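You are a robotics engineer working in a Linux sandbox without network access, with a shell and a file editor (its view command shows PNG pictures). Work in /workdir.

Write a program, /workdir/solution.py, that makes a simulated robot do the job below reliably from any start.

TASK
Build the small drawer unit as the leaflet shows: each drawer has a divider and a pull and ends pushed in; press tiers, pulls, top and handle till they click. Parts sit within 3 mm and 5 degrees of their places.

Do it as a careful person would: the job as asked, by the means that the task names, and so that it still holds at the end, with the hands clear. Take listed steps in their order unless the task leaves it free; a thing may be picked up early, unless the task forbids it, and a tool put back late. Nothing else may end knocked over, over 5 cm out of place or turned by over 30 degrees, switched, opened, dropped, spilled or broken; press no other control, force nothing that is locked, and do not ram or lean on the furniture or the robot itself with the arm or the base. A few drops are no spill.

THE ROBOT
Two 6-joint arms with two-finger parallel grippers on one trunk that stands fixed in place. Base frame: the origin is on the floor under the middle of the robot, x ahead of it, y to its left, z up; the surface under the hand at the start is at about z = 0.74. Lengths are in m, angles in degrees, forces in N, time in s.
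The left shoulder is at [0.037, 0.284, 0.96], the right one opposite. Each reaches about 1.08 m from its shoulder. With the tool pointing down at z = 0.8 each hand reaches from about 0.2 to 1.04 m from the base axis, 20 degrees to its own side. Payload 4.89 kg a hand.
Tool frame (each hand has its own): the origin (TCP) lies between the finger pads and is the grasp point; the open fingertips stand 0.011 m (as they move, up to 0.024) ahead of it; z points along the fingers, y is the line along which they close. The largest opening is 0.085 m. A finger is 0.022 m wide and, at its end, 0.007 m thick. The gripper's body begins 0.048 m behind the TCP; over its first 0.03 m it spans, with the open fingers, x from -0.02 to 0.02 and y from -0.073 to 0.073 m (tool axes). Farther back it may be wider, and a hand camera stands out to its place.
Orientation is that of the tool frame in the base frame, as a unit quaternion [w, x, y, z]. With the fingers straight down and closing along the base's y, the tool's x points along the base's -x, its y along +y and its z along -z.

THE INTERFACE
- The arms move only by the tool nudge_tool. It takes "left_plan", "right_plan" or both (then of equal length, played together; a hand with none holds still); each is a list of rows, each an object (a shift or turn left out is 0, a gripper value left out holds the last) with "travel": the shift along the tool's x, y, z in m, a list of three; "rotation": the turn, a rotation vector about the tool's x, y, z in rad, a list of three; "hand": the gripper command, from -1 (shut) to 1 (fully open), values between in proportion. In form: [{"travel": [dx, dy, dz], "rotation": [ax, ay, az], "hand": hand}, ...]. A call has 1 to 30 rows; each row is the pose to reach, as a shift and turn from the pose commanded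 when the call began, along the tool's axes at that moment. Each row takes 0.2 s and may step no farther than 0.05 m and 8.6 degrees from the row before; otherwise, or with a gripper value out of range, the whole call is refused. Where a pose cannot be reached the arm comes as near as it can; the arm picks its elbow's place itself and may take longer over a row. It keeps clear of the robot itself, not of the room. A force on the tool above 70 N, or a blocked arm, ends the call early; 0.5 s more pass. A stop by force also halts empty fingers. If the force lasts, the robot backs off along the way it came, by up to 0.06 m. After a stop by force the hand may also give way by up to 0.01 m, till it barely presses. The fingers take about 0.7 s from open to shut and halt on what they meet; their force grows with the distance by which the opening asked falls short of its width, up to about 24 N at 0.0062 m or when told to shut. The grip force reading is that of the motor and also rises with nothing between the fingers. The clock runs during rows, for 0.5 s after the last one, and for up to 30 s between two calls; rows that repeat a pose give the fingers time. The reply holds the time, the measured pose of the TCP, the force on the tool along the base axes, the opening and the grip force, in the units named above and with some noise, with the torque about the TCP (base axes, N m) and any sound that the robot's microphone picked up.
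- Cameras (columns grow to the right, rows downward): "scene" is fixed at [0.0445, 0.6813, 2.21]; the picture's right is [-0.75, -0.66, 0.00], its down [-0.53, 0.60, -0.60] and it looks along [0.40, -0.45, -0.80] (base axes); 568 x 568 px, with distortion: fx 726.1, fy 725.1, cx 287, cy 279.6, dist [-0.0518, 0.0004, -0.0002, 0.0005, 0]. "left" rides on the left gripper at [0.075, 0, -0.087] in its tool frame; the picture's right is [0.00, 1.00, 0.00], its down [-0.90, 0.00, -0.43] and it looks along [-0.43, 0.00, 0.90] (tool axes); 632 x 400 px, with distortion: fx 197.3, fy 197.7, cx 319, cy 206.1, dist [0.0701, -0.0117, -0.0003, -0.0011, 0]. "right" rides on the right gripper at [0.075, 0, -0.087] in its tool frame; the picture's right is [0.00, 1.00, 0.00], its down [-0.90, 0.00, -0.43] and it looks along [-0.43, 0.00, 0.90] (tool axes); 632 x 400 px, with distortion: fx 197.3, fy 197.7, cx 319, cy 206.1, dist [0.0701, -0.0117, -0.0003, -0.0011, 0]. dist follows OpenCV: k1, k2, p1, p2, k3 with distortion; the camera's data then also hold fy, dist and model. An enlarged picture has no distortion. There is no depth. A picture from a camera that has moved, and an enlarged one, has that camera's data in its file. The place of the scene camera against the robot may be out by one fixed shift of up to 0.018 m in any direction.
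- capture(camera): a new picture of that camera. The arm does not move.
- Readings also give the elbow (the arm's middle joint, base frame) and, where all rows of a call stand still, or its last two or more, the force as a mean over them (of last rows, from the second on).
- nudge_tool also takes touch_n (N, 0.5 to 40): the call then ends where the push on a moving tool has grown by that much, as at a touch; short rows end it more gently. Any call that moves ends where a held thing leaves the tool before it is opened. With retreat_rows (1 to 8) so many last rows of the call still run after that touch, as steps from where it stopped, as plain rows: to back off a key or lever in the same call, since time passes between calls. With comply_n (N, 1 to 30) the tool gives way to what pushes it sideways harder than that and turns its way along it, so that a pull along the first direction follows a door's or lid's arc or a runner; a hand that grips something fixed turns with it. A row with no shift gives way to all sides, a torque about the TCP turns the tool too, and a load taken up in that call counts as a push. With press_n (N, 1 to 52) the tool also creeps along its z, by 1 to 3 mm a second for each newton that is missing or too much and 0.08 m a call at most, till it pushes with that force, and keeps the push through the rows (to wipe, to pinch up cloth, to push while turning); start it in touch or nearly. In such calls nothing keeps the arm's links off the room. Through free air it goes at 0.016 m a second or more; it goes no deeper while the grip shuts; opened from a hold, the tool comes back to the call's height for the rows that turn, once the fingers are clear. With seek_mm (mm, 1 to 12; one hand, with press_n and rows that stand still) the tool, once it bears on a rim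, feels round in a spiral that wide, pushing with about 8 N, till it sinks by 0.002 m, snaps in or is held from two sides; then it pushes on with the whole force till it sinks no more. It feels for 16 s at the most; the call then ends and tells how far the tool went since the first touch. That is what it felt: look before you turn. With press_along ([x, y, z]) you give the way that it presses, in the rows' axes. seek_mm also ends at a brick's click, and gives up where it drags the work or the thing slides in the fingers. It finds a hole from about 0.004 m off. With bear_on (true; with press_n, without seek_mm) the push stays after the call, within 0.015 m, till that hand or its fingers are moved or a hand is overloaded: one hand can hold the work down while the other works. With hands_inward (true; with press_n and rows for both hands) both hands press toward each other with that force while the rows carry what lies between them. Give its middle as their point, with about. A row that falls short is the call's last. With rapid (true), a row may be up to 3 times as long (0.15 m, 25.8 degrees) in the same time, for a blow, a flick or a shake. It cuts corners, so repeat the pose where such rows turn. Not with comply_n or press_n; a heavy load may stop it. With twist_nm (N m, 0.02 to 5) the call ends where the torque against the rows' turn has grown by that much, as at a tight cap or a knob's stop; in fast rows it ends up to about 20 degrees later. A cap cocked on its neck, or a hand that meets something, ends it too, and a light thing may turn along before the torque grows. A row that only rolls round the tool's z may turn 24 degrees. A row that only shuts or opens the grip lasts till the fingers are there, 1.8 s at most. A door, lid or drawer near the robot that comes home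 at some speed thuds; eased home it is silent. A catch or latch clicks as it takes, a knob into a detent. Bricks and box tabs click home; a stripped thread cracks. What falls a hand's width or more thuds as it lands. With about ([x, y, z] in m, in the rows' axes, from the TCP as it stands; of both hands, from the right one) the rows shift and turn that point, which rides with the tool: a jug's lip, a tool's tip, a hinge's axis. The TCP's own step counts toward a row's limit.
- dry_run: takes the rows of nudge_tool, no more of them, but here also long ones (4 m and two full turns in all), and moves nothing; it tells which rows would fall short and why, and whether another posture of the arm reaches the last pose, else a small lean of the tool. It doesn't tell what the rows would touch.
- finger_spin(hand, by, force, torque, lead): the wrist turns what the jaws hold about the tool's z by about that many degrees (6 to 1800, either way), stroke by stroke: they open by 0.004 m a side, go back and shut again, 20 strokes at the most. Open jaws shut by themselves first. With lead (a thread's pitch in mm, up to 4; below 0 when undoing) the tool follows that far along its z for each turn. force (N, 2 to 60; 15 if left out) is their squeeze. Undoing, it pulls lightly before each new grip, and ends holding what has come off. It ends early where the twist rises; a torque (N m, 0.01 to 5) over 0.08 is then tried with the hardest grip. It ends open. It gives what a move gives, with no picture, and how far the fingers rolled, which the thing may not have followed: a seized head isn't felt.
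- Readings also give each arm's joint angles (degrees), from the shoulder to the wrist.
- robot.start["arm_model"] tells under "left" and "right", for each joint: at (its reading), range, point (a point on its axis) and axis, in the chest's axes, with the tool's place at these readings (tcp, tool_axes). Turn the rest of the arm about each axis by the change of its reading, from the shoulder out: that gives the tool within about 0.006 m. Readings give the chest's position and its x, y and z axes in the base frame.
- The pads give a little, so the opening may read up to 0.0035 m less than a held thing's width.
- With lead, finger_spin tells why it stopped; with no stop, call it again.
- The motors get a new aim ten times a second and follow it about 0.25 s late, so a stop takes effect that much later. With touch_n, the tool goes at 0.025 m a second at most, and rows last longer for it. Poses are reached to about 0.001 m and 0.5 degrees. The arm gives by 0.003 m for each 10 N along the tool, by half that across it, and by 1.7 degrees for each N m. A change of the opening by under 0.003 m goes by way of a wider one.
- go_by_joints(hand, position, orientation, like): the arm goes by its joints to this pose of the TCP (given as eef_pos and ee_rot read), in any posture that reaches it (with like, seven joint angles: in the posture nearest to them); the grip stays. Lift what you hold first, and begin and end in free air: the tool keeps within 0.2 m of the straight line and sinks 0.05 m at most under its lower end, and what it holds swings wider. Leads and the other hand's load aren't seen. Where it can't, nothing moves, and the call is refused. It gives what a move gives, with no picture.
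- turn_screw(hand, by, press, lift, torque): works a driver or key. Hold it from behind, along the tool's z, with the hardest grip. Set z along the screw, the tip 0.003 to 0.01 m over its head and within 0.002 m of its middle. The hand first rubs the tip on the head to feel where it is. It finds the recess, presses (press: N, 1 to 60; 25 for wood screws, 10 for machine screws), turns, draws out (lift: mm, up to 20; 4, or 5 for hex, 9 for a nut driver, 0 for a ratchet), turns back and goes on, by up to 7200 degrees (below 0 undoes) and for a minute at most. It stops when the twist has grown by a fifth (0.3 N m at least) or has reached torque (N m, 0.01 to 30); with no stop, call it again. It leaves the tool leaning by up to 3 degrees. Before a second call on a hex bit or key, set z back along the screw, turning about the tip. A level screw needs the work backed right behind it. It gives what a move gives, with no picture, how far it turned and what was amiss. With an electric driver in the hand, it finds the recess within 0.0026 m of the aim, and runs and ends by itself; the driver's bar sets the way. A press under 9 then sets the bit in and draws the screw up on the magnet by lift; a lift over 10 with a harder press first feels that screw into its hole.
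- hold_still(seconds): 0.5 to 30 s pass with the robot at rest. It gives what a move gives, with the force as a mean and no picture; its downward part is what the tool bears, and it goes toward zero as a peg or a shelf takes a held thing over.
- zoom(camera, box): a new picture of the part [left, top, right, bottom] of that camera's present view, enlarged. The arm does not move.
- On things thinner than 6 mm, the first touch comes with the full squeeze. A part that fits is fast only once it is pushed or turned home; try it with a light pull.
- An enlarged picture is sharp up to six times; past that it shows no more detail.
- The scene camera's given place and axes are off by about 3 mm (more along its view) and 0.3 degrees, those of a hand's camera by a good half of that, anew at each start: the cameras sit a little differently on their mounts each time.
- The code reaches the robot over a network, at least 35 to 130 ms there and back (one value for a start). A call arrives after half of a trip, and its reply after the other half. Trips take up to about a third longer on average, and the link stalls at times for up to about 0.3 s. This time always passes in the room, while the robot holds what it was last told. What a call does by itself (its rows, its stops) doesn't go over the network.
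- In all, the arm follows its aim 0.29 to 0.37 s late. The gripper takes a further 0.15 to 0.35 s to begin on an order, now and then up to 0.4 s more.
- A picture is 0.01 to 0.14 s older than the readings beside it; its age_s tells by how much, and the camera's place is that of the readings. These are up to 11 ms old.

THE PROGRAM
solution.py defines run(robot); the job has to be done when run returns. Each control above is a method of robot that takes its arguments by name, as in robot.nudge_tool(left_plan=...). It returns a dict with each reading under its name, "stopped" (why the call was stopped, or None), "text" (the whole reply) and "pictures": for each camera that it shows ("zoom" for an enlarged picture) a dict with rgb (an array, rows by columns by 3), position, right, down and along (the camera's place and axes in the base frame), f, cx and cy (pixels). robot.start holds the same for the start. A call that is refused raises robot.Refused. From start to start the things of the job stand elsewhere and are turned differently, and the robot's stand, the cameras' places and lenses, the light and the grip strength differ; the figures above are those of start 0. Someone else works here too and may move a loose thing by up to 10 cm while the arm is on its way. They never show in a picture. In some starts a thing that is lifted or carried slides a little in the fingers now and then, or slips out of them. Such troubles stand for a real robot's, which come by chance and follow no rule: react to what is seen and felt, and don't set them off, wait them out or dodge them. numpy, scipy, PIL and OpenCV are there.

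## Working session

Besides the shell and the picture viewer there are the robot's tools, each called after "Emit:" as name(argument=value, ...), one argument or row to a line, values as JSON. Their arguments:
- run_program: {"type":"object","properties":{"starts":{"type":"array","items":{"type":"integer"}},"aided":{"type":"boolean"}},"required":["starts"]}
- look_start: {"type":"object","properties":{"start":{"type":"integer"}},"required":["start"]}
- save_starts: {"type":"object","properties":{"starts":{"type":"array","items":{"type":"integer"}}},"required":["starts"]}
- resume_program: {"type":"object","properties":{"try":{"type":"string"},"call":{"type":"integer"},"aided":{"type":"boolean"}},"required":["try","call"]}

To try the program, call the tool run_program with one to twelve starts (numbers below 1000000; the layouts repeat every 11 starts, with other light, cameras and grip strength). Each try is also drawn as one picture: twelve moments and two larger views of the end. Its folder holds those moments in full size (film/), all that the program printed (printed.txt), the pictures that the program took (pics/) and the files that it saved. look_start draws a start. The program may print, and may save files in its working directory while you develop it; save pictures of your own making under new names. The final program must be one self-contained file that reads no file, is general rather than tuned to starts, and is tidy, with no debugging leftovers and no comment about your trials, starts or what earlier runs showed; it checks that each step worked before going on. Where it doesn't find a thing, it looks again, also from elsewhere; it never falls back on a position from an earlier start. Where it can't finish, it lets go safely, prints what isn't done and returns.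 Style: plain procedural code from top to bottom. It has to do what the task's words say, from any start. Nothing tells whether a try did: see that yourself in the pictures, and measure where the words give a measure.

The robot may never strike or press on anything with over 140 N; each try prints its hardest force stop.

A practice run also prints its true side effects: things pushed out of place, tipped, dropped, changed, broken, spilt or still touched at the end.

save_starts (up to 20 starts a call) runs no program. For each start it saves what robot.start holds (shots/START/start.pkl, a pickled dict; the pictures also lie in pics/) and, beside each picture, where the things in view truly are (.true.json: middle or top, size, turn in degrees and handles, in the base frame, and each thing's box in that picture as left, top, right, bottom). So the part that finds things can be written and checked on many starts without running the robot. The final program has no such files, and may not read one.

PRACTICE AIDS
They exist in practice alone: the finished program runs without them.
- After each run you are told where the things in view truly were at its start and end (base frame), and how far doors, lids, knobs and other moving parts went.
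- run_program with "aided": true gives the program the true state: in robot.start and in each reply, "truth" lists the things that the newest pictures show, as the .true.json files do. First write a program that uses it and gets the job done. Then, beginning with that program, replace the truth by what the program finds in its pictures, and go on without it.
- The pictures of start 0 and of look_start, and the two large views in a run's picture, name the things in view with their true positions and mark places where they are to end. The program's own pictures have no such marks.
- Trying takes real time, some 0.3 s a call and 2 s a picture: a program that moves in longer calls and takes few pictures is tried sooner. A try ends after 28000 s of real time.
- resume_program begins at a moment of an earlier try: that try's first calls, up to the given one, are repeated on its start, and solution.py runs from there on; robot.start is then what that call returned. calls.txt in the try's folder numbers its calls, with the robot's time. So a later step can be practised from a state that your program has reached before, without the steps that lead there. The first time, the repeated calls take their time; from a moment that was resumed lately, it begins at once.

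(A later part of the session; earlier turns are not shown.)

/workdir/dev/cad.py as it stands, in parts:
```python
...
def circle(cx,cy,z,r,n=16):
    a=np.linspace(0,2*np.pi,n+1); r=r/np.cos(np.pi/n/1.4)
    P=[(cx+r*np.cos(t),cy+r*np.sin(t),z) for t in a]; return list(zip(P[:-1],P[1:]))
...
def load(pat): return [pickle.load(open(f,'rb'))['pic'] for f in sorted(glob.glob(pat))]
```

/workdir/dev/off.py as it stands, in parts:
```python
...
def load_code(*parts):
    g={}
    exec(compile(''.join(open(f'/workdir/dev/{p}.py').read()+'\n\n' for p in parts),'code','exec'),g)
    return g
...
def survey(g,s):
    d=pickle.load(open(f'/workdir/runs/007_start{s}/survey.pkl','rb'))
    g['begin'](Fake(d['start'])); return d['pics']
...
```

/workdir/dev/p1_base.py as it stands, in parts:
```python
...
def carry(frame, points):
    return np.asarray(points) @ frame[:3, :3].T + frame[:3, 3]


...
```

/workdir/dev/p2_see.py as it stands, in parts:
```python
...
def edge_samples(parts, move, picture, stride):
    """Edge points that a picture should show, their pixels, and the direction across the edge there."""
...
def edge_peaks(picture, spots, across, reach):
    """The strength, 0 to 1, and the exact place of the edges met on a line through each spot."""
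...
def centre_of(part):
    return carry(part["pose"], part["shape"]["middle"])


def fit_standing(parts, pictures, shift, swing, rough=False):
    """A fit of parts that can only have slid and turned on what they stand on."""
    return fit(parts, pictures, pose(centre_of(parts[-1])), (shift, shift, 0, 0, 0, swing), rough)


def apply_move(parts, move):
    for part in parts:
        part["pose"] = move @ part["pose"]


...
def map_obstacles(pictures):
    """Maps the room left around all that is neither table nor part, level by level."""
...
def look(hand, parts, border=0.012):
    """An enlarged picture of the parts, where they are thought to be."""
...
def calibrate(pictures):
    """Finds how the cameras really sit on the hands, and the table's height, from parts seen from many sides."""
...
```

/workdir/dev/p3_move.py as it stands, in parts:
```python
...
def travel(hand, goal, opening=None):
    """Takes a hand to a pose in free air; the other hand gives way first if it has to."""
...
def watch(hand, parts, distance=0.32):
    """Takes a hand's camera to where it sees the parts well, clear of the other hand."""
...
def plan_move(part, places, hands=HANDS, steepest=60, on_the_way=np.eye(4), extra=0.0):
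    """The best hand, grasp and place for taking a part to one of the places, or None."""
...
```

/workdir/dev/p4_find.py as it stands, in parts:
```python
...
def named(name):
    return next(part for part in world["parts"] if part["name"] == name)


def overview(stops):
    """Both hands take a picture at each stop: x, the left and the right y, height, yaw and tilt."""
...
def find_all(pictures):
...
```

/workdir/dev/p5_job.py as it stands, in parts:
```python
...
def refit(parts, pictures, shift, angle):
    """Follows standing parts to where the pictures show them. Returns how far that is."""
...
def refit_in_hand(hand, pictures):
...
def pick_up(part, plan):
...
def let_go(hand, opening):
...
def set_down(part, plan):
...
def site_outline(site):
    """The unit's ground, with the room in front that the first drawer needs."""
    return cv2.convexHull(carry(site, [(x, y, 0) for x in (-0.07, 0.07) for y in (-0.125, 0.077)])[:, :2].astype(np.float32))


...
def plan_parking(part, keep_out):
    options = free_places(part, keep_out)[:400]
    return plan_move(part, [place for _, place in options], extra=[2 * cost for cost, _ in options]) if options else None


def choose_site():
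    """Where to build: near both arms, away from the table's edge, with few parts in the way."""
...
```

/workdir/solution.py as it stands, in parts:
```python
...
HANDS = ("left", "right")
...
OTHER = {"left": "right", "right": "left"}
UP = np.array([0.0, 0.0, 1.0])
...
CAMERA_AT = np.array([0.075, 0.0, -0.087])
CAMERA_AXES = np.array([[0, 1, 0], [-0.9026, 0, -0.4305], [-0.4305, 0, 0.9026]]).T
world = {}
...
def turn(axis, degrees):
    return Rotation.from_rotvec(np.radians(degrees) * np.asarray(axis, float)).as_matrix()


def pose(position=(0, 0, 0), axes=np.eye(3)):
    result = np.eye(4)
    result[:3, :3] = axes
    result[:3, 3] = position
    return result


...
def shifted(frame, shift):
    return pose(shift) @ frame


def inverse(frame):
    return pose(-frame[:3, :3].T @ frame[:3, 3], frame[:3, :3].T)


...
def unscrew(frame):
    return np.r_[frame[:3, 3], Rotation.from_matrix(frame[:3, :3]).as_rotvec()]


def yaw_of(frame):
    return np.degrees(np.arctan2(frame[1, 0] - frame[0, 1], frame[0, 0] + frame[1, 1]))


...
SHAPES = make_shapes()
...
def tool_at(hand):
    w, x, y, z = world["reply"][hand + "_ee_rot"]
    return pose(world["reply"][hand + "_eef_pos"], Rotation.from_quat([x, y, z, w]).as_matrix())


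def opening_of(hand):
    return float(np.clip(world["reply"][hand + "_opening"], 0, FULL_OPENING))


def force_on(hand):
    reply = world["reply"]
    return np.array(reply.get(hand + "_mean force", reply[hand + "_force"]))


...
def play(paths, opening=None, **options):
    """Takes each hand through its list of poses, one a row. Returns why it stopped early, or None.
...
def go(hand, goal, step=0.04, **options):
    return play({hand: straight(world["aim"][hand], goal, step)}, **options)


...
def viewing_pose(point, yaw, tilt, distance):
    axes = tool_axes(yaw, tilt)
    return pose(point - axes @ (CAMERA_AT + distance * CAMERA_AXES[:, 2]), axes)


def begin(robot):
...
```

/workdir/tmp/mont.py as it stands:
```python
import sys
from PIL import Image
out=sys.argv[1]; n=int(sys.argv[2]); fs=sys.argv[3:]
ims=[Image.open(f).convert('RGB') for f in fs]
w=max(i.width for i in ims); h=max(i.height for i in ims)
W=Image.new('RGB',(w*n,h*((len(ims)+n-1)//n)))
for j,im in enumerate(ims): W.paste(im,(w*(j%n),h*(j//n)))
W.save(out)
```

View /workdir/tmp/a.png

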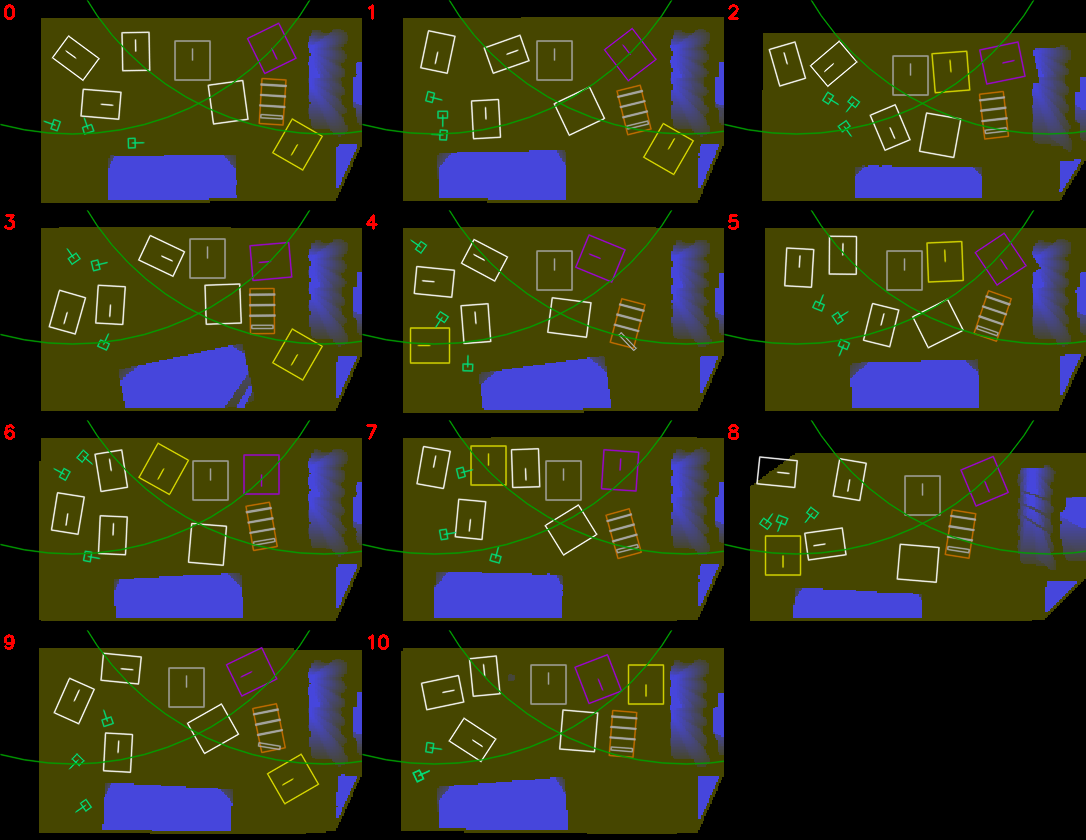

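```bash
cd /workdir; cat > dev/dbg.py <<'E'
# ---- development harness
import pickle,time,traceback,re,base64,zlib
_log=open('log.txt','w'); _n=[RESUME_CALL]; _t0=time.time()
def log(*a):
    _log.write(' '.join(str(x) for x in a)+'\n'); _log.flush()
def r1(v,k=1,n=1): return np.round(np.asarray(v,float)*k,n).tolist()
def show(T): return r1(T[:3,3],1000)+r1(np.degrees(unscrew(T)[3:]),1,2)
class Spy:
    def __init__(s,robot): s.r=robot; s.start=robot.start; s.Refused=robot.Refused
    def __getattr__(s,name):
        f=getattr(s.r,name)
        def call(**k):
            rep=f(**k); _n[0]+=1
            if 'truth' in rep: _truth[:]=[rep['truth']]
            if name!='zoom':
                hands=[h for h in HANDS if h+'_plan' in k]; t=rep['text']
                snd=' '.join(l for l in t.split('\n') if 'sound' in l.lower() or 'heard' in l.lower())
                log('#%d t%.1f'%(_n[0],rep['clock']),*['%s[%d] %s F%s o%.1f'%(h[0],len(k[h+'_plan']),r1(rep[h+'_eef_pos'],1000),r1(rep.get(h+'_mean force',rep[h+'_force'])),1000*rep[h+'_opening']) for h in hands],
                    {a:b for a,b in k.items() if 'plan' not in a} or '',('STOP:'+rep['stopped'][:110]) if rep['stopped'] else '',snd)
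            return rep
        return call
_truth=[]
def save_state(tag):
    w={k:v for k,v in world.items() if k not in('robot','reply')}
    w['lens']={h:dict(v,rgb=np.zeros(v['rgb'].shape,np.uint8)) for h,v in w['lens'].items()}
    open('state_%03d.pkl'%_n[0],'wb').write(zlib.compress(pickle.dumps(w))); log('== state',_n[0],tag,'real %.0f'%(time.time()-_t0))
def load_state(robot):
    world.update(pickle.loads(zlib.decompress(base64.b64decode(RESUME_STATE)))); world.update(robot=robot,reply=robot.start)
    for p in world['parts']: p['shape']=SHAPES[p['kind']]
_fit=fit; _quiet=[0]; _k=[0]
def fit(parts,pictures,frame,spread,rough=False):
    r=_fit(parts,pictures,frame,spread,rough)
    if not _quiet[0]:
        _k[0]+=1; d=inverse(frame)@r['move']@frame
        log('  fit%d'%_k[0],'+'.join(p['name'] for p in parts),[p['hand'][0] for p in pictures],'e%.2f c%.2f'%(r['edges'],r['colour']),[len(p[1]) for p in r['pairs']],show(d))
        ims=[]
        for pic in pictures[:3]:
            im=(255*(pic['rgb']/255.)**.7).astype(np.uint8)[...,::-1].copy()
            P,uv,n=edge_samples(parts,r['move'],pic,2)
            if len(P)>1:
                st,pl=edge_peaks(pic,uv,n,3)
                for p,o in zip(uv,(st*np.exp(-.5*(pl/.8)**2)).max(1)): cv2.circle(im,tuple(np.round(p*4).astype(int)),2,(0,255,0) if o>.35 else (0,0,255),-1,cv2.LINE_AA,2)
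            ims.append(cv2.resize(im,(632,400)))
        cv2.imwrite('fit%03d.jpg'%_k[0],np.hstack(ims),[1,85])
    return r
def _hush(f):
    def g(*a,**k):
        _quiet[0]+=1
        try: return f(*a,**k)
        finally: _quiet[0]-=1
    return g
best_pose=_hush(best_pose); calibrate=_hush(calibrate)
E
cat > dev/build.py <<'E'
import sys,base64,glob
# usage: build.py tail [try call]
parts=['p1_base','p2_see','p3_move','p4_find','p5_job','p6_build']
import os
s='\n\n'.join(open(f'/workdir/dev/{p}.py').read() for p in parts if os.path.exists(f'/workdir/dev/{p}.py'))
if sys.argv[1]!='final':
    st='None'; call=0
    if len(sys.argv)>2:
        call=int(sys.argv[3]); st=repr(base64.b64encode(open(glob.glob(f'/workdir/runs/{sys.argv[2]}*/state_{call:03d}.pkl')[0],'rb').read()).decode())
    s+=f'\n\nRESUME_CALL={call}\nRESUME_STATE={st}\n'+open('/workdir/dev/dbg.py').read()+open(f'/workdir/dev/{sys.argv[1]}.py').read()
open('/workdir/solution.py','w').write(s); compile(s,'s','exec')
E
cat > dev/e1.py <<'E'
def unit_parts(): return [p for p in world['parts'] if p['placed'] and p['kind'] in('tier','tray')]
def probe(hand,part,seat,limit=20,n=24):
    for i in range(n):
        go(hand,shifted(world['aim'][hand],-0.0007*UP)); 
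        log('    rel',show(inverse(seat)@part['pose']))
        if force_on(hand)[2]>limit or force_on(hand)[2]<-limit or world['reply']['stopped']: break
def hover(part,base,rel,plan,up,way=np.eye(4)):
    hand=plan['hand']; rel=inverse(base['pose'])@plan['place']
    travel(hand,shifted(base['pose']@rel@way,(up+.02)*UP)@inverse(part['grip']))
    go(hand,shifted(base['pose']@rel@way,up*UP)@inverse(part['grip']),.007)
    watch(OTHER[hand],[part,base])
    pics=[look(hand,[part]),look(OTHER[hand],[part,base])]
    for q in pics: fit([part],[q],tool_at(hand)@pose(.014*UP),(1.2,.4,1.2,1.5,2.5,1)); fit_standing([base],[q],1,1)
    refit_in_hand(hand,pics); refit([base],pics,1,1)
    seat=base['pose']@rel
    go(hand,shifted(seat@way,up*UP)@inverse(part['grip']),.002)
    go(hand,shifted(seat@way,-.003*UP)@inverse(part['grip']),.003,touch_n=3)
    log('    rel',show(inverse(seat)@part['pose']))
    return seat
def after(part,base,hand):
    pics=[look(hand,[part]),look(OTHER[hand],[part,base])]
    r=fit([part],pics,pose(centre_of(part)),(1,1,2,1.5,1.5,1)); apply_move([part],r['move']); part['placed']=True
    r=fit([base],pics,pose(centre_of(base)),(1,1,.5,.5,.5,1)); apply_move([base],r['move'])
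    log('RESULT',part['name'],show(inverse(base['pose'])@part['pose']))
def run(robot):
    robot=Spy(robot)
    try:
        begin(robot)
        pics=overview([(0.775,.36,-.16,.28,0,0),(.895,.36,-.16,.28,0,15),(.895,.10,-.42,.28,0,15),(.775,.10,-.42,.28,0,0)])
        find_all(pics)
        more=overview([(.76,.2,-.26,.16,-115,0),(.78,.2,-.26,.17,0,10),(.76,.22,-.28,.16,115,0)])
        calibrate(pics+more); map_obstacles(pics)
        log(world['table'],[r1(m*np.r_[[1000]*3,[57.3]*3],1,2) for m in world['mount'].values()])
        save_state('surveyed')
        site,bl=choose_site()
        for b in bl:
            p=plan_parking(b,[site_outline(site)]); pick_up(b,p); set_down(b,p)
        t=named('grey tier'); p=plan_move(t,[site]); pick_up(t,p); set_down(t,p); t['placed']=True
        save_state('sited')
        def best(kind,places,way=np.eye(4)):
            P=[(plan_move(c,places,steepest=35,on_the_way=way),c) for c in world['parts'] if c['kind']==kind and not c['placed']]; P.sort(key=lambda t:t[0]['cost'] if t[0] else 99); return P[0]
        way=pose((0,-.035,0))
        p,d=best('drawer',[t['pose']@pose((0,-.001,.003))],way); pick_up(d,p); h=p['hand']
        seat=hover(d,t,None,p,.055,way)
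        go(h,shifted(world['aim'][h],.0008*UP))
        z=d['pose'][2,3]-seat[2,3]
        go(h,shifted(seat,max(z,.0005)*UP)@pose((0,.001,0))@inverse(d['grip']),.004,touch_n=3)
        let_go(h,p['grasp']['opening']); after(d,t,h); save_state('drawer')
        p,u=best('pull',[d['pose']@pose((0,-.06957,.018))]); pick_up(u,p); h=p['hand']
        seat=hover(u,d,None,p,.026); probe(h,u,seat); let_go(h,p['grasp']['opening']); after(u,d,h); save_state('pull')
        q=d['pose']@pose((0,.0121,.0024))
        p,u=best('divider',[q,q@pose(axes=turn(UP,180))]); pick_up(u,p); h=p['hand']
        seat=hover(u,d,None,p,.042); probe(h,u,seat,8); let_go(h,p['grasp']['opening']); after(u,d,h); save_state('divider')
        u=named('purple tier'); p=plan_move(u,[t['pose']@pose((0,0,.044))],steepest=35); pick_up(u,p); h=p['hand']
        seat=hover(u,t,None,p,.016); probe(h,u,seat,8); let_go(h,p['grasp']['opening']); after(u,t,h); save_state('purple')
    except Exception: log(traceback.format_exc()); print('failed')
E
python dev/build.py e1
```

```text
(no output)
```

Emit:
run_program(
  starts=[5],
)

```text
start 5: the program ran to its end; ended at 137 s after 62 calls; force stops 0; side effects: tier pull1 is still touched; picture: runs/008_start5/film.png
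truly, at the start (base frame, m): grey tier middle [0.701, -0.099, 0.765], turned -75.0 degrees; frosted drawer middle [0.689, -0.264, 0.758], turned -91.0 degrees; drawer divider middle [0.84, 0.255, 0.761], turned -109.0 degrees; frosted drawer middle [0.73, -0.409, 0.758], turned -93.0 degrees; drawer divider middle [0.874, 0.244, 0.761], turned -109.0 degrees; frosted drawer middle [0.922, -0.136, 0.758], turned -104.0 degrees; drawer divider middle [0.907, 0.232, 0.761], turned -109.0 degrees; purple tier middle [0.702, 0.262, 0.765], turned 124.0 degrees; yellow tier middle [0.711, 0.077, 0.765], turned -88.0 degrees; top tray middle [0.917, 0.053, 0.748], turned 27.0 degrees; carry handle middle [0.942, 0.22, 0.767], turned -109.0 degrees; drawer pull middle [0.857, -0.347, 0.749], turned -113.0 degrees; drawer pull middle [0.986, -0.263, 0.749], turned 68.0 degrees; drawer pull middle [0.897, -0.282, 0.749], turned -148.0 degrees; boxwood sprig middle [0.667, 0.387, 0.771], turned -90.0 degrees; boxwood sprig middle [0.721, 0.387, 0.771], turned -90.0 degrees
truly, at the end (base frame, m): grey tier middle [0.739, -0.058, 0.765], turned -90.0 degrees; frosted drawer middle [0.737, -0.059, 0.787], turned -90.0 degrees; drawer divider middle [0.84, 0.255, 0.761], turned -109.0 degrees; frosted drawer middle [0.73, -0.409, 0.758], turned -93.0 degrees; drawer divider middle [0.874, 0.244, 0.761], turned -109.0 degrees; frosted drawer middle [0.922, -0.136, 0.758], turned -104.0 degrees; drawer divider middle [0.907, 0.232, 0.761], turned -109.0 degrees; purple tier middle [0.702, 0.262, 0.765], turned 124.0 degrees; yellow tier middle [0.711, 0.077, 0.765], turned -88.0 degrees; top tray middle [0.917, 0.053, 0.748], turned 27.0 degrees; carry handle middle [0.942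, 0.22, 0.767], turned -109.0 degrees; drawer pull middle [0.668, -0.059, 0.837], turned -90.0 degrees; drawer pull middle [0.986, -0.263, 0.749], turned 68.0 degrees; drawer pull middle [0.897, -0.282, 0.749], turned -148.0 degrees; beech parts holder middle [0.892, 0.237, 0.748], turned -109.0 degrees; boxwood sprig middle [0.721, 0.387, 0.771], turned -90.0 degrees
failed
```

```bash
cd /workdir; cut -c1-260 runs/008_start5/log.txt
```

```text
#1 t2.4 l[8] [774.5, 360.8, 1021.2] F[-0.4, 1.1, 0.2] o85.3 r[8] [773.7, -159.5, 1019.4] F[0.4, -0.3, 1.0] o85.1   
#4 t4.1 l[4] [895.0, 359.4, 1019.9] F[0.0, 0.1, 0.4] o85.3 r[4] [895.1, -158.9, 1021.6] F[0.0, -0.5, 0.7] o85.1   
#7 t6.6 l[7] [894.6, 97.7, 1020.9] F[-0.3, -0.4, 0.2] o85.3 r[7] [893.9, -421.1, 1018.4] F[-0.1, -0.6, -0.4] o85.1   
#10 t8.3 l[3] [775.8, 102.0, 1019.8] F[0.6, 0.2, -0.2] o85.3 r[3] [774.1, -419.1, 1018.7] F[0.0, -0.3, 0.4] o85.1   
#13 t39.4 l[16] [760.5, 201.5, 900.8] F[0.9, 0.6, 0.9] o85.3 r[16] [759.4, -260.4, 900.0] F[-0.9, -0.3, -0.1] o85.1   
#16 t43.5 l[16] [780.0, 199.6, 910.2] F[0.3, 0.0, -0.5] o85.3 r[16] [779.6, -259.3, 909.2] F[0.6, -1.0, -0.4] o85.1   
#19 t47.7 l[16] [760.1, 219.6, 899.5] F[0.7, -0.7, 0.3] o85.3 r[16] [760.7, -280.3, 900.5] F[0.0, -0.1, -1.4] o85.1   
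0.7403835032981466 [[1.4, 0.66, 0.24, 0.05, 0.03, 0.03], [-2.13, -0.71, -1.16, -0.03, 0.07, -0.12]]
== state 21 surveyed real 91
#22 t67.2 r[19] [691.4, -53.8, 831.5] F[-0.5, -0.5, 0.3] o14.5   
  fit1 grey tier ['r'] e0.62 c0.85 [513] [0.5, 0.6, 0.0, 0.0, 0.0, -0.07]
#24 t70.4 r[11] [692.2, -53.1, 783.4] F[0.3, 0.4, 0.2] o14.5 {'touch_n': 5}  
#25 t71.7 r[1] [692.0, -53.2, 783.4] F[0.2, 0.3, 0.2] o3.0   
#26 t74.0 r[8] [690.7, -53.6, 847.5] F[0.1, 0.0, -1.6] o3.0   
#27 t75.6 r[4] [743.2, -13.8, 849.0] F[0.0, 0.1, -1.4] o3.0   
  fit2 grey tier ['r'] e0.91 c0.93 [423] [0.1, -1.5, 0.9, -0.07, 0.11, -0.25]
#29 t76.8 r[1] [742.3, -11.8, 845.3] F[0.4, 0.5, -1.6] o3.0   
#30 t80.5 r[14] [742.5, -11.2, 783.7] F[0.2, 0.4, 0.2] o3.0 {'touch_n': 3} STOP:stopped in row 14 (right hand): the force on the tool changed by as much as was asked; the commanded pose now  
#31 t82.1 r[1] [742.5, -11.2, 783.6] F[0.2, 0.0, 0.2] o13.7   
#32 t83.6 r[4] [743.3, -11.1, 832.9] F[0.2, 0.2, -0.2] o13.7   
  fit3 grey tier ['r'] e0.70 c0.83 [581] [-0.8, 0.4, 0.0, 0.0, 0.0, 0.11]
== state 33 sited real 141
#34 t89.2 r[13] [627.6, -265.3, 832.5] F[0.0, 0.2, -0.8] o13.7   
  fit4 drawer 1 ['r'] e0.66 c0.97 [525] [-0.2, -0.1, 0.0, 0.0, 0.0, -0.11]
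#36 t92.9 r[14] [627.6, -264.1, 770.9] F[0.3, 0.7, 0.0] o13.7 {'touch_n': 5}  
#37 t94.2 r[1] [627.6, -264.1, 770.9] F[-0.4, 0.0, -0.0] o2.5   
#38 t96.5 r[8] [628.0, -263.6, 837.7] F[-0.5, 0.3, -0.2] o2.5   
#39 t98.7 r[7] [641.3, -59.1, 847.8] F[0.1, 0.5, -1.0] o2.5   
#40 t100.0 r[3] [641.5, -59.9, 829.4] F[0.2, 0.2, -0.6] o2.5   
#41 t105.7 l[23] [782.8, 107.0, 933.9] F[0.1, 0.2, 0.0] o85.3   
#42 t108.4 l[10] [792.1, 62.5, 947.2] F[1.3, 0.6, 0.7] o85.3   
  fit5 drawer 1 ['r'] e0.76 c0.99 [352] [-0.2, -0.6, 0.7, -0.38, -0.05, -0.02]
  fit6 grey tier ['r'] e0.70 c0.79 [258] [0.0, -0.0, 0.0, 0.0, 0.0, -0.06]
  fit7 drawer 1 ['l'] e0.68 c1.00 [493] [0.7, -0.5, -0.4, -0.51, 0.18, -0.05]
  fit8 grey tier ['l'] e0.59 c0.68 [484] [-0.4, -1.5, 0.0, 0.0, 0.0, -0.33]
  fit9 drawer 1 ['r', 'l'] e0.63 c0.98 [289, 499] [0.2, -0.8, -0.4, -0.16, -0.16, -0.08]
  fit10 grey tier ['r', 'l'] e0.50 c0.72 [232, 287] [-0.6, -0.1, 0.0, 0.0, 0.0, -0.09]
#45 t110.3 r[1] [640.1, -59.5, 827.5] F[-0.1, 1.0, -1.0] o2.5   
#46 t112.3 r[20] [639.8, -58.8, 814.3] F[-0.2, -0.1, -1.2] o2.5 {'touch_n': 3} STOP:stopped in row 7 (right hand): the force on the tool changed by as much as was asked; the commanded pose now l 
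    rel [-1.0, -35.4, 40.6, -0.16, 0.16, 0.1]
#47 t113.3 r[1] [639.9, -59.0, 815.7] F[-0.6, -0.6, -0.7] o2.5   
#48 t116.0 r[10] [675.0, -59.7, 816.2] F[0.6, -0.6, 0.0] o2.5 {'touch_n': 3}  
#49 t117.7 r[1] [675.1, -59.9, 816.3] F[0.2, -0.1, -0.2] o13.0   
#50 t119.0 r[3] [675.5, -60.0, 860.3] F[-0.3, -0.1, -0.4] o13.0   
  fit11 drawer 1 ['r', 'l'] e0.25 c0.86 [205, 154] [0.3, 0.5, -3.7, 1.68, -0.06, 0.06]
  fit12 grey tier ['r', 'l'] e0.57 c0.66 [239, 264] [-0.2, 0.8, 1.5, 0.34, 0.31, -0.14]
RESULT drawer 1 [-0.4, -0.8, 40.3, 0.21, 1.51, 0.31]
== state 52 drawer real 201
#53 t122.9 r[10] [856.2, -345.6, 833.2] F[0.9, 0.0, 0.2] o34.6   
  fit13 pull 1 ['r'] e0.69 c0.84 [337] [-0.6, -1.5, 0.0, 0.0, 0.0, 0.05]
#55 t126.8 r[15] [856.9, -348.6, 768.3] F[-0.2, -0.2, -0.3] o34.6 {'touch_n': 5}  
#56 t128.3 r[1] [857.0, -348.6, 768.3] F[0.2, 0.0, 0.0] o23.9   
#57 t130.7 r[8] [857.1, -348.5, 834.4] F[-0.8, 0.1, 0.5] o23.9   
#58 t133.6 r[10] [667.3, -61.3, 876.6] F[0.4, 0.0, -0.3] o23.9   
#59 t134.8 r[3] [668.3, -61.3, 856.1] F[0.4, 0.5, -0.5] o23.9   
#60 t136.8 l[6] [703.3, 82.6, 976.6] F[0.2, -0.2, 0.4] o85.3   
  fit14 pull 1 ['r'] e0.72 c0.69 [272] [0.3, -0.2, -0.4, 0.33, -0.88, -0.14]
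  fit15 drawer 1 ['r'] e0.43 c0.91 [60] [-0.7, -0.4, 0.0, 0.0, 0.0, 0.65]
  fit16 pull 1 ['l'] e0.68 c0.64 [243] [2.0, -0.0, -0.5, -0.67, -1.33, 0.06]
  fit17 drawer 1 ['l'] e0.24 c0.87 [144] [-0.2, 0.7, 0.0, 0.0, 0.0, -0.37]
  fit18 pull 1 ['r', 'l'] e0.67 c0.65 [260, 222] [0.9, -0.2, -1.2, -0.0, -0.67, -0.15]
  fit19 pull 1 ['r', 'l'] e0.67 c0.65 [260, 228] [0.9, -0.2, -1.2, 0.01, -0.74, -0.15]
Traceback (most recent call last):
  File "solution.py", line 1288, in run
    seat=hover(u,d,None,p,.026); probe(h,u,seat); let_go(h,p['grasp']['opening']); after(u,d,h); save_state('pull')
  File "solution.py", line 1252, in hover
    refit_in_hand(hand,pics); refit([base],pics,1,1)
    ~~~~~~~~~~~~~^^^^^^^^^^^
  File "solution.py", line 1080, in refit_in_hand
    raise RuntimeError("the %s is not seen in the fingers" % part["name"])
RuntimeError: the pull 1 is not seen in the fingers
```

```bash
cd /workdir/runs/008_start5; wc -l ../../solution.py; python ../../tmp/mont.py ../../tmp/a.png 1 fit010.jpg fit011.jpg fit018.jpg
```

```text
1294 ../../solution.py
```

View /workdir/tmp/a.png

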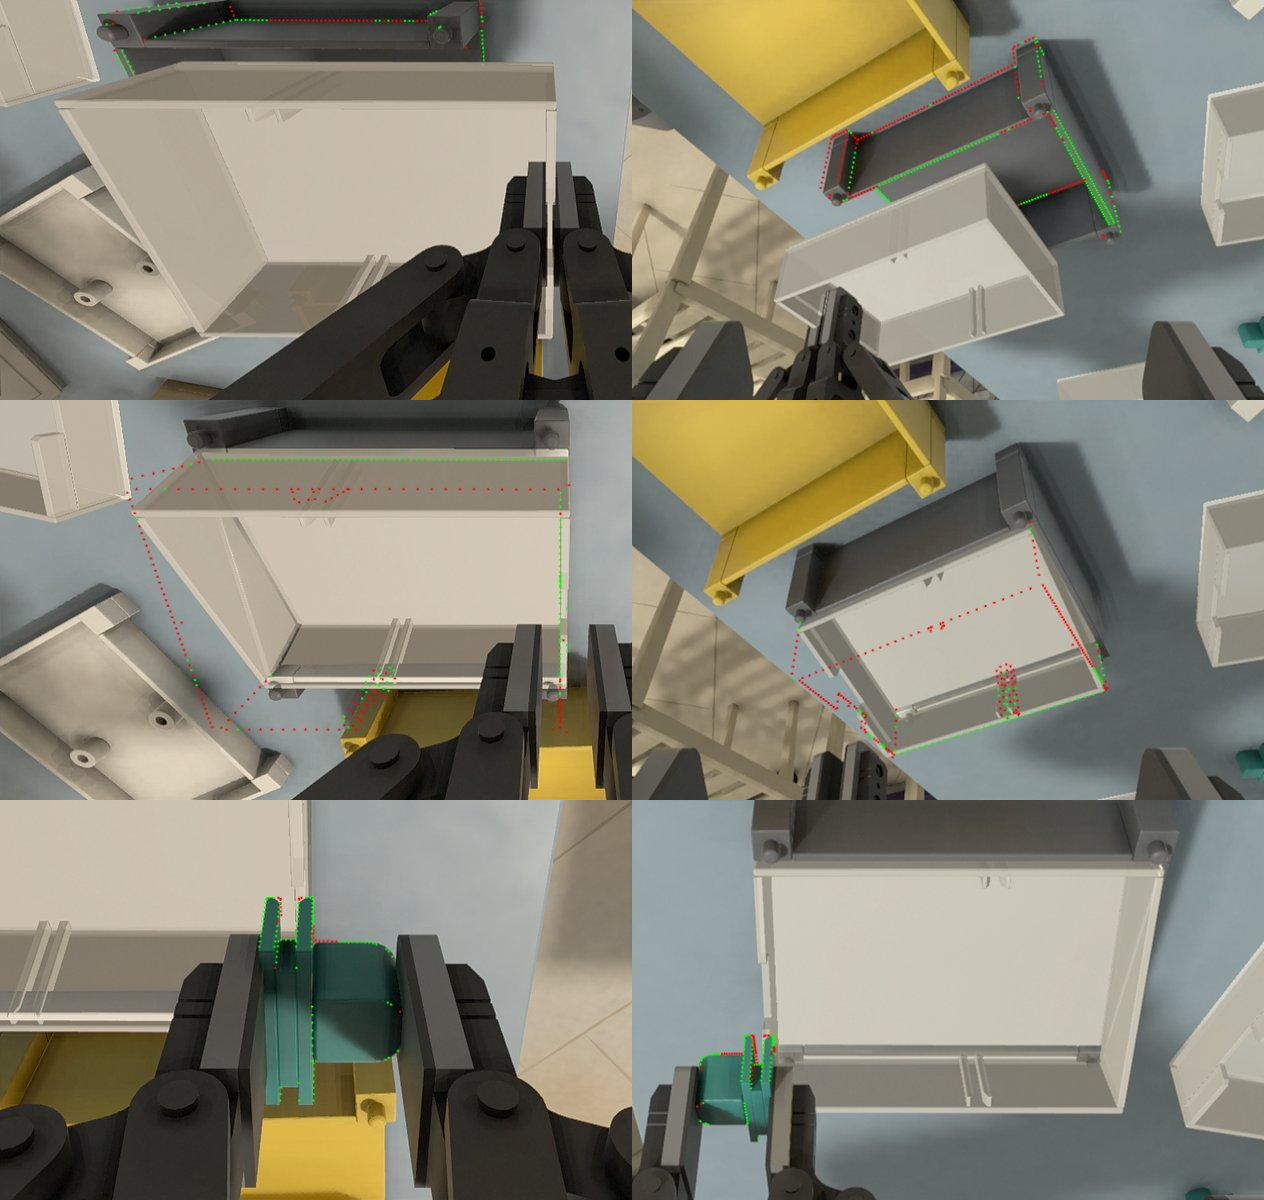

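```bash
cd /workdir/runs/008_start5; ls pics | tr '\n' ' '; cat pics/$(ls pics | grep json | sed -n 8p); echo; sed -n 1,6p calls.txt | cut -c1-200; wc -l ../../dev/p*.py
```

```text
000_left.json 000_left.png 000_right.json 000_right.png 000_scene.json 000_scene.png 002_zoom.json 002_zoom.png 003_zoom.json 003_zoom.png 005_zoom.json 005_zoom.png 006_zoom.json 006_zoom.png 009_zoom.json 009_zoom.png 010_zoom.json 010_zoom.png 012_zoom.json 012_zoom.png 013_zoom.json 013_zoom.png 016_zoom.json 016_zoom.png 017_zoom.json 017_zoom.png 019_zoom.json 019_zoom.png 020_zoom.json 020_zoom.png 023_zoom.json 023_zoom.png 024_zoom.json 024_zoom.png 027_zoom.json 027_zoom.png 033_zoom.json 033_zoom.png 039_zoom.json 039_zoom.png 042_zoom.json 042_zoom.png 053_zoom.json 053_zoom.png 054_zoom.json 054_zoom.png 063_zoom.json 063_zoom.png 064_zoom.json 064_zoom.png 066_zoom.json 066_zoom.png 075_zoom.json 075_zoom.png 076_zoom.json 076_zoom.png {"position": [0.7997, 0.0961, 1.0855], "right": [0.0001, 1.0, 0.0008], "down": [0.7618, -0.0006, 0.6478], "along": [0.6478, 0.0005, -0.7618], "f": 342.4, "cx": 315.0, "cy": 337.1, "age_s": 0.024}
1 2.4 s nudge_tool
2 2.5 s zoom
3 2.5 s zoom
4 4.1 s nudge_tool
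5 4.2 s zoom
6 4.4 s zoom
  367 ../../dev/p1_base.py
  378 ../../dev/p2_see.py
  239 ../../dev/p3_move.py
   66 ../../dev/p4_find.py
  124 ../../dev/p5_job.py
 1174 total
```

```bash
cd /workdir; cat >> dev/off.py <<'E'
import zlib
def state(g,path):
    w=pickle.loads(zlib.decompress(open(path,'rb').read())); g['world'].clear(); g['world'].update(w)
    for p in w['parts']: p['shape']=g['SHAPES'][p['kind']]
def runpic(g,f,hand,opening=.085):
    p=json.load(open(f[:-4]+'.json')); p['rgb']=cv2.imread(f)[...,::-1].copy()
    U,_,V=np.linalg.svd(np.array([p['right'],p['down'],p['along']]).T); p['given']=g['pose'](p['position'],U@V); p['hand']=hand
    p['grippers']=[(p['given']@g['inverse'](g['pose'](g['CAMERA_AT'],g['CAMERA_AXES'])),opening)]; return p
E
cat > tmp/d6.py <<'E'
import sys,time; sys.path.insert(0,'dev')
from off import *
g=load_code('p1_base','p2_see','p3_move','p4_find','p5_job'); globals().update(g)
state(g,'runs/008_start5/state_021.pkl')
F=sorted(glob.glob('runs/008_start5/pics/*zoom.png'))
pics=[runpic(g,f,HANDS[i%2]) for i,f in enumerate(F[:14])]
big=[p for p in world['parts'] if p['kind'] in('tier','drawer','tray')]
for i,p in enumerate(pics):
    out=[]
    for part in big:
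        r=fit_standing([part],[p],1,.5)
        if r['edges']>.4 and len(r['pairs'][0][1])>150:
            c=centre_of(part); out.append('%s %s'%(part['name'][:2]+part['name'][-1],np.round(1000*(carry(r['move'],c)-c)[:2],1)))
    print(i,p['hand'][0],p['age_s'],' '.join(out))
E
python tmp/d6.py
```

```text
0 l 0.048 yer [0.3 0.6] pur [0.1 0.4] toy [-0.2  0.4]
1 r 0.039 yer [0.1 0.5] grr [ 0.1 -0.2] toy [0.  0.2] dr1 [-0. -0.] dr2 [-0.1 -0.1] dr3 [ 0.1 -0.4]
2 l 0.041 toy [ 0.1 -0.2]
3 r 0.042 toy [-0.   0.3] dr3 [0.4 0.4]
4 l 0.024 toy [-0. -0.] dr3 [ 0. -0.]
5 r 0.038 dr2 [-0.2 -0.8] dr3 [-0.  -0.4]
6 l 0.051 yer [-0.1 -0.1] pur [-0.   0.2] grr [-0.1 -0.5] toy [-0.1 -0.4] dr3 [-0.  -0.6]
7 r 0.041 grr [-0.4 -0.8] dr1 [-0.1 -0.5] dr2 [-0.1 -0.4] dr3 [-0.1 -0.1]
8 l 0.05 pur [-0.1 -0.2] toy [ 0.3 -0.5]
9 r 0.031 dr1 [0.2 0.1] dr2 [-0.   0.2] dr3 [-0.1  0.1]
10 l 0.039 yer [-0.1  0.1] pur [-0.1 -0.2] toy [ 0.  -0.3]
11 r 0.04 grr [0.1 0.3] dr1 [-0.1  0.1] dr2 [0.1 0. ] dr3 [0.1 0.3]
12 l 0.048 yer [-0.1 -0.1] pur [0.  0.3]
13 r 0.038 grr [0.1 0.2] dr1 [ 0.1 -0. ]
```

```bash
cd /workdir; cat > dev/e2.py <<'E'
def run(robot):
    robot=Spy(robot); load_state(robot)
    try:
        t=named('yellow tier'); h='left'; _quiet[0]=1
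        home=viewing_pose(centre_of(t),0,0,.26)
        def shot(tag):
            p=look(h,[t]); r=fit([t],[p],pose(centre_of(t)),(1,1,1,0,0,.5)); c=centre_of(t)
            cam=p['given']@inverse(pose(CAMERA_AT,CAMERA_AXES))
            log('SHOT',tag,'t%.2f'%world['robot'].r.hold_still.__name__.count('x'),'age',p['age_s'],'cam-cmd',show(inverse(pose(home[:3,3]))@cam@pose(axes=home[:3,:3].T)),'part',r1(carry(r['move'],c)-c,1000,2),round(yaw_of(r['move']),2))
        travel(h,home)
        for name,d in (('+y',(0,-.1,0)),('-y',(0,.1,0)),('+x',(-.1,0,0)),('-z',(0,0,.1))):
            for step in (.04,.01):
                go(h,shifted(home,np.array(d)*(1 if step>.02 else .3))); go(h,home,step)
                shot(name+' %g first'%step)
                if step>.02: shot('again')
                play({h:[home]*3}); shot('after still')
    except Exception: log(traceback.format_exc()); print('failed')
E
sed -i "s/'t%.2f'%world\['robot'\].r.hold_still.__name__.count('x'),//" dev/e2.py; python dev/build.py e2 008 21; ls -la solution.py
```

```text
-rw-r--r-- 1 agent agent 1824754 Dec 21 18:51 solution.py
```

Emit:
resume_program(
  try="008_start5",
  call=21,
)

```text
start 5: the program ran to its end; ended at 88 s after 45 calls; force stops 0; side effects: none; picture: runs/009_start5/film.png
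truly, at the start (base frame, m): grey tier middle [0.701, -0.099, 0.765], turned -75.0 degrees; frosted drawer middle [0.689, -0.264, 0.758], turned -91.0 degrees; drawer divider middle [0.84, 0.255, 0.761], turned -109.0 degrees; frosted drawer middle [0.73, -0.409, 0.758], turned -93.0 degrees; drawer divider middle [0.874, 0.244, 0.761], turned -109.0 degrees; frosted drawer middle [0.922, -0.136, 0.758], turned -104.0 degrees; drawer divider middle [0.907, 0.232, 0.761], turned -109.0 degrees; purple tier middle [0.702, 0.262, 0.765], turned 124.0 degrees; yellow tier middle [0.711, 0.077, 0.765], turned -88.0 degrees; top tray middle [0.917, 0.053, 0.748], turned 27.0 degrees; carry handle middle [0.942, 0.22, 0.767], turned -109.0 degrees; drawer pull middle [0.857, -0.347, 0.749], turned -113.0 degrees; drawer pull middle [0.986, -0.263, 0.749], turned 68.0 degrees; drawer pull middle [0.897, -0.282, 0.749], turned -148.0 degrees; boxwood sprig middle [0.667, 0.387, 0.771], turned -90.0 degrees; boxwood sprig middle [0.721, 0.387, 0.771], turned -90.0 degrees
truly, at the end (base frame, m): grey tier middle [0.701, -0.099, 0.765], turned -75.0 degrees; frosted drawer middle [0.689, -0.264, 0.758], turned -91.0 degrees; drawer divider middle [0.84, 0.255, 0.761], turned -109.0 degrees; frosted drawer middle [0.73, -0.409, 0.758], turned -93.0 degrees; drawer divider middle [0.874, 0.244, 0.761], turned -109.0 degrees; frosted drawer middle [0.922, -0.136, 0.758], turned -104.0 degrees; drawer divider middle [0.907, 0.232, 0.761], turned -109.0 degrees; purple tier middle [0.702, 0.262, 0.765], turned 124.0 degrees; yellow tier middle [0.711, 0.077, 0.765], turned -88.0 degrees; top tray middle [0.917, 0.053, 0.748], turned 27.0 degrees; carry handle middle [0.942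, 0.22, 0.767], turned -109.0 degrees; drawer pull middle [0.857, -0.347, 0.749], turned -113.0 degrees; drawer pull middle [0.986, -0.263, 0.749], turned 68.0 degrees; drawer pull middle [0.897, -0.282, 0.749], turned -148.0 degrees; beech parts holder middle [0.892, 0.237, 0.748], turned -109.0 degrees; boxwood sprig middle [0.667, 0.387, 0.771], turned -90.0 degrees
```

```bash
cd /workdir; d=$(ls -d runs/* | tail -1); grep -v '^#' $d/log.txt | cut -c1-200
```

```text
SHOT +y 0.04 first age 0.041 cam-cmd [0.3, -1.3, -0.7, -0.12, -0.09, 0.14] part [0.47, -0.09, -0.62] -0.09
SHOT again age 0.048 cam-cmd [0.2, -1.5, -0.8, -0.03, -0.07, 0.13] part [0.55, -0.08, -0.64] -0.1
SHOT after still age 0.051 cam-cmd [0.4, -1.7, -0.6, 0.01, -0.05, 0.15] part [0.75, -0.1, -0.36] -0.07
SHOT +y 0.01 first age 0.031 cam-cmd [1.2, -1.9, -0.8, -0.03, -0.06, 0.14] part [0.45, -0.14, -0.53] -0.08
SHOT after still age 0.03 cam-cmd [0.2, -2.4, -0.7, 0.01, -0.05, 0.11] part [0.49, -0.09, -0.41] -0.08
SHOT -y 0.04 first age 0.031 cam-cmd [-2.0, -3.0, 0.0, 0.11, -0.05, 0.12] part [0.52, -0.32, -0.46] -0.08
SHOT again age 0.052 cam-cmd [-1.9, -2.7, 0.0, 0.02, -0.06, 0.12] part [0.53, -0.4, -0.49] -0.09
SHOT after still age 0.045 cam-cmd [-1.9, -2.1, 0.1, -0.01, -0.05, 0.12] part [0.5, -0.12, -0.4] -0.07
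SHOT -y 0.01 first age 0.048 cam-cmd [-0.9, -1.8, -1.3, 0.04, -0.06, 0.13] part [0.54, 0.0, -0.41] -0.06
SHOT after still age 0.047 cam-cmd [-0.8, -1.6, -1.0, 0.01, -0.05, 0.14] part [0.57, -0.01, -0.21] -0.08
SHOT +x 0.04 first age 0.025 cam-cmd [-0.5, -2.0, -0.4, 0.02, 0.07, 0.11] part [0.46, -0.02, -0.61] -0.09
SHOT again age 0.029 cam-cmd [-0.6, -2.0, -0.2, 0.01, -0.02, 0.12] part [0.44, -0.13, -0.66] -0.08
SHOT after still age 0.052 cam-cmd [-0.8, -1.9, -0.2, 0.01, -0.03, 0.12] part [0.44, -0.05, -0.68] -0.09
SHOT +x 0.01 first age 0.052 cam-cmd [-0.4, -2.8, -0.0, 0.03, -0.02, 0.13] part [0.61, -0.04, -0.43] -0.08
SHOT after still age 0.044 cam-cmd [-0.5, -2.8, 0.0, 0.02, -0.05, 0.13] part [0.62, -0.04, -0.44] -0.07
SHOT -z 0.04 first age 0.032 cam-cmd [-0.8, -3.4, 1.0, 0.02, -0.03, 0.12] part [0.76, -0.15, -0.66] -0.07
SHOT again age 0.052 cam-cmd [-0.9, -3.3, 1.2, 0.01, -0.06, 0.12] part [0.78, -0.22, -0.61] -0.08
SHOT after still age 0.048 cam-cmd [-0.9, -3.2, 1.2, 0.01, -0.05, 0.12] part [0.73, -0.17, -0.63] -0.08
SHOT -z 0.01 first age 0.048 cam-cmd [-0.8, -2.4, 1.1, 0.01, -0.04, 0.14] part [0.56, -0.04, -0.45] -0.06
SHOT after still age 0.044 cam-cmd [-0.9, -2.4, 1.2, 0.01, -0.04, 0.14] part [0.53, -0.05, -0.4] -0.06
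```

```bash
cd /workdir; grep '^#' runs/009_start5/log.txt | cut -c1-70 | tail -8; cat > tmp/d7.py <<'E'
import sys,time; sys.path.insert(0,'dev')
from off import *
g=load_code('p1_base','p2_see','p3_move','p4_find','p5_job'); globals().update(g)
N=pose(CAMERA_AT,CAMERA_AXES); k=np.r_[[1000]*3,[57.3]*3]
for s in range(11):
    pics=survey(g,s); w=pickle.load(open(f'tmp/w{s}.pkl','rb'))
    for i,h in enumerate(HANDS):
        D=np.array([unscrew(inverse(p['grippers'][i][0]@N)@p['given'])*k for p in pics if p['hand']==h])
        print(s,h[0],'given-nominal',np.round(D.mean(0),2),'sd',np.round(D.std(0)[[0,1,3]],2),'cal',np.round(w['mount'][h]*k,2))
E
python tmp/d7.py
```

```text
#52 t77.1 l[4] [672.9, 74.6, 913.1] F[0.1, -1.0, 0.3] o85.3   
#54 t78.7 l[3] [672.9, 74.6, 913.1] F[0.0, 0.0, -0.1] o85.3   
#56 t80.3 l[3] [672.4, 75.5, 1014.3] F[0.5, 0.2, -0.3] o85.3   
#57 t81.6 l[3] [672.2, 74.0, 914.7] F[0.2, 0.6, 0.3] o85.3   
#60 t83.4 l[3] [672.3, 74.3, 914.7] F[-0.1, 0.2, -0.4] o85.3   
#62 t84.6 l[1] [672.8, 75.0, 944.8] F[-0.5, 0.3, 0.5] o85.3   
#63 t86.1 l[4] [672.5, 75.0, 914.2] F[0.2, 0.4, 0.0] o85.3   
#65 t87.7 l[3] [672.4, 75.0, 914.2] F[-0.2, -0.4, -0.1] o85.3   
0 l given-nominal [-1.38  0.53  0.19  0.07 -0.06 -0.11] sd [0.15 0.06 0.05] cal [ 0.85 -0.84  3.73 -0.09  0.03  0.01]
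0 r given-nominal [-0.72  0.36  0.02  0.01 -0.07 -0.1 ] sd [0.29 0.12 0.01] cal [-1.84  0.46  0.09 -0.05  0.05  0.18]
1 l given-nominal [-1.83  1.02  0.55  0.04  0.05 -0.02] sd [0.37 0.24 0.04] cal [ 0.65  2.5   1.83 -0.11 -0.08  0.15]
1 r given-nominal [-0.71  0.52  0.38  0.02  0.06 -0.01] sd [0.18 0.14 0.01] cal [-0.73  2.21 -1.03 -0.27 -0.    0.18]
2 l given-nominal [-1.61 -0.12 -0.14  0.03 -0.02  0.03] sd [0.16 0.33 0.08] cal [-0.3   0.37  1.76  0.18  0.07  0.02]
2 r given-nominal [-0.78  0.22 -0.14  0.07  0.   -0.  ] sd [0.22 0.3  0.11] cal [ 0.23 -1.64  4.05  0.03  0.13  0.13]
3 l given-nominal [ 1.3  -0.61 -0.29  0.    0.01  0.15] sd [0.19 0.24 0.06] cal [ 0.84  0.73  1.91 -0.01  0.06 -0.26]
3 r given-nominal [ 0.77 -0.37 -0.29  0.02  0.05  0.15] sd [0.14 0.16 0.05] cal [-0.6   1.47  0.57 -0.14 -0.11 -0.18]
4 l given-nominal [ 2.46 -0.5  -0.17  0.05 -0.04 -0.07] sd [0.46 0.3  0.06] cal [-1.49  4.56  1.44 -0.1   0.14  0.06]
4 r given-nominal [ 0.97 -0.68 -0.41  0.06 -0.06 -0.09] sd [0.16 0.23 0.09] cal [ 0.9   3.26 -0.7  -0.23 -0.06  0.24]
5 l given-nominal [-1.94  0.14  0.32  0.08 -0.03 -0.03] sd [0.26 0.27 0.09] cal [1.58 1.31 0.17 0.08 0.05 0.05]
5 r given-nominal [-1.01  0.38  0.15  0.14 -0.02 -0.03] sd [0.26 0.12 0.09] cal [-2.55 -0.93 -1.42 -0.1   0.01 -0.09]
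6 l given-nominal [ 0.18 -1.59 -1.08  0.07 -0.06 -0.05] sd [0.09 0.14 0.04] cal [ 0.68 -0.53 -2.74  0.05  0.03  0.13]
6 r given-nominal [-0.29 -0.81 -0.94  0.08 -0.   -0.11] sd [0.02 0.23 0.07] cal [-0.49  0.29  0.4  -0.11  0.11 -0.04]
7 l given-nominal [ 0.64 -1.22 -0.7   0.03 -0.   -0.01] sd [0.12 0.34 0.06] cal [ 0.48  0.94 -3.3  -0.12  0.03  0.31]
7 r given-nominal [ 0.29 -0.73 -0.44 -0.03  0.02 -0.05] sd [0.24 0.31 0.05] cal [-0.11  0.75 -1.82  0.14  0.02 -0.05]
8 l given-nominal [ 0.01 -1.32 -1.08  0.06  0.07 -0.01] sd [0.11 0.08 0.04] cal [ 0.45  2.44 -1.38  0.01  0.05  0.25]
8 r given-nominal [-0.09 -0.81 -0.6   0.11  0.03 -0.08] sd [0.15 0.18 0.02] cal [-0.43  2.27  0.08  0.04 -0.03 -0.12]
9 l given-nominal [-1.23  0.68  0.57 -0.04  0.03 -0.02] sd [0.15 0.29 0.07] cal [ 0.22  0.42 -3.22  0.12  0.07  0.2 ]
9 r given-nominal [-0.64  0.82  0.29  0.04 -0.02  0.  ] sd [0.2  0.17 0.08] cal [-0.15 -0.86  1.29 -0.01  0.2   0.06]
10 l given-nominal [-0.78  1.23  0.84  0.01  0.01  0.07] sd [0.14 0.39 0.07] cal [-0.04  2.55  1.6   0.09 -0.27 -0.01]
10 r given-nominal [-0.29  0.74  0.28  0.   -0.02  0.04] sd [0.2  0.18 0.02] cal [ 0.19  0.7   0.11 -0.09  0.09 -0.05]
```

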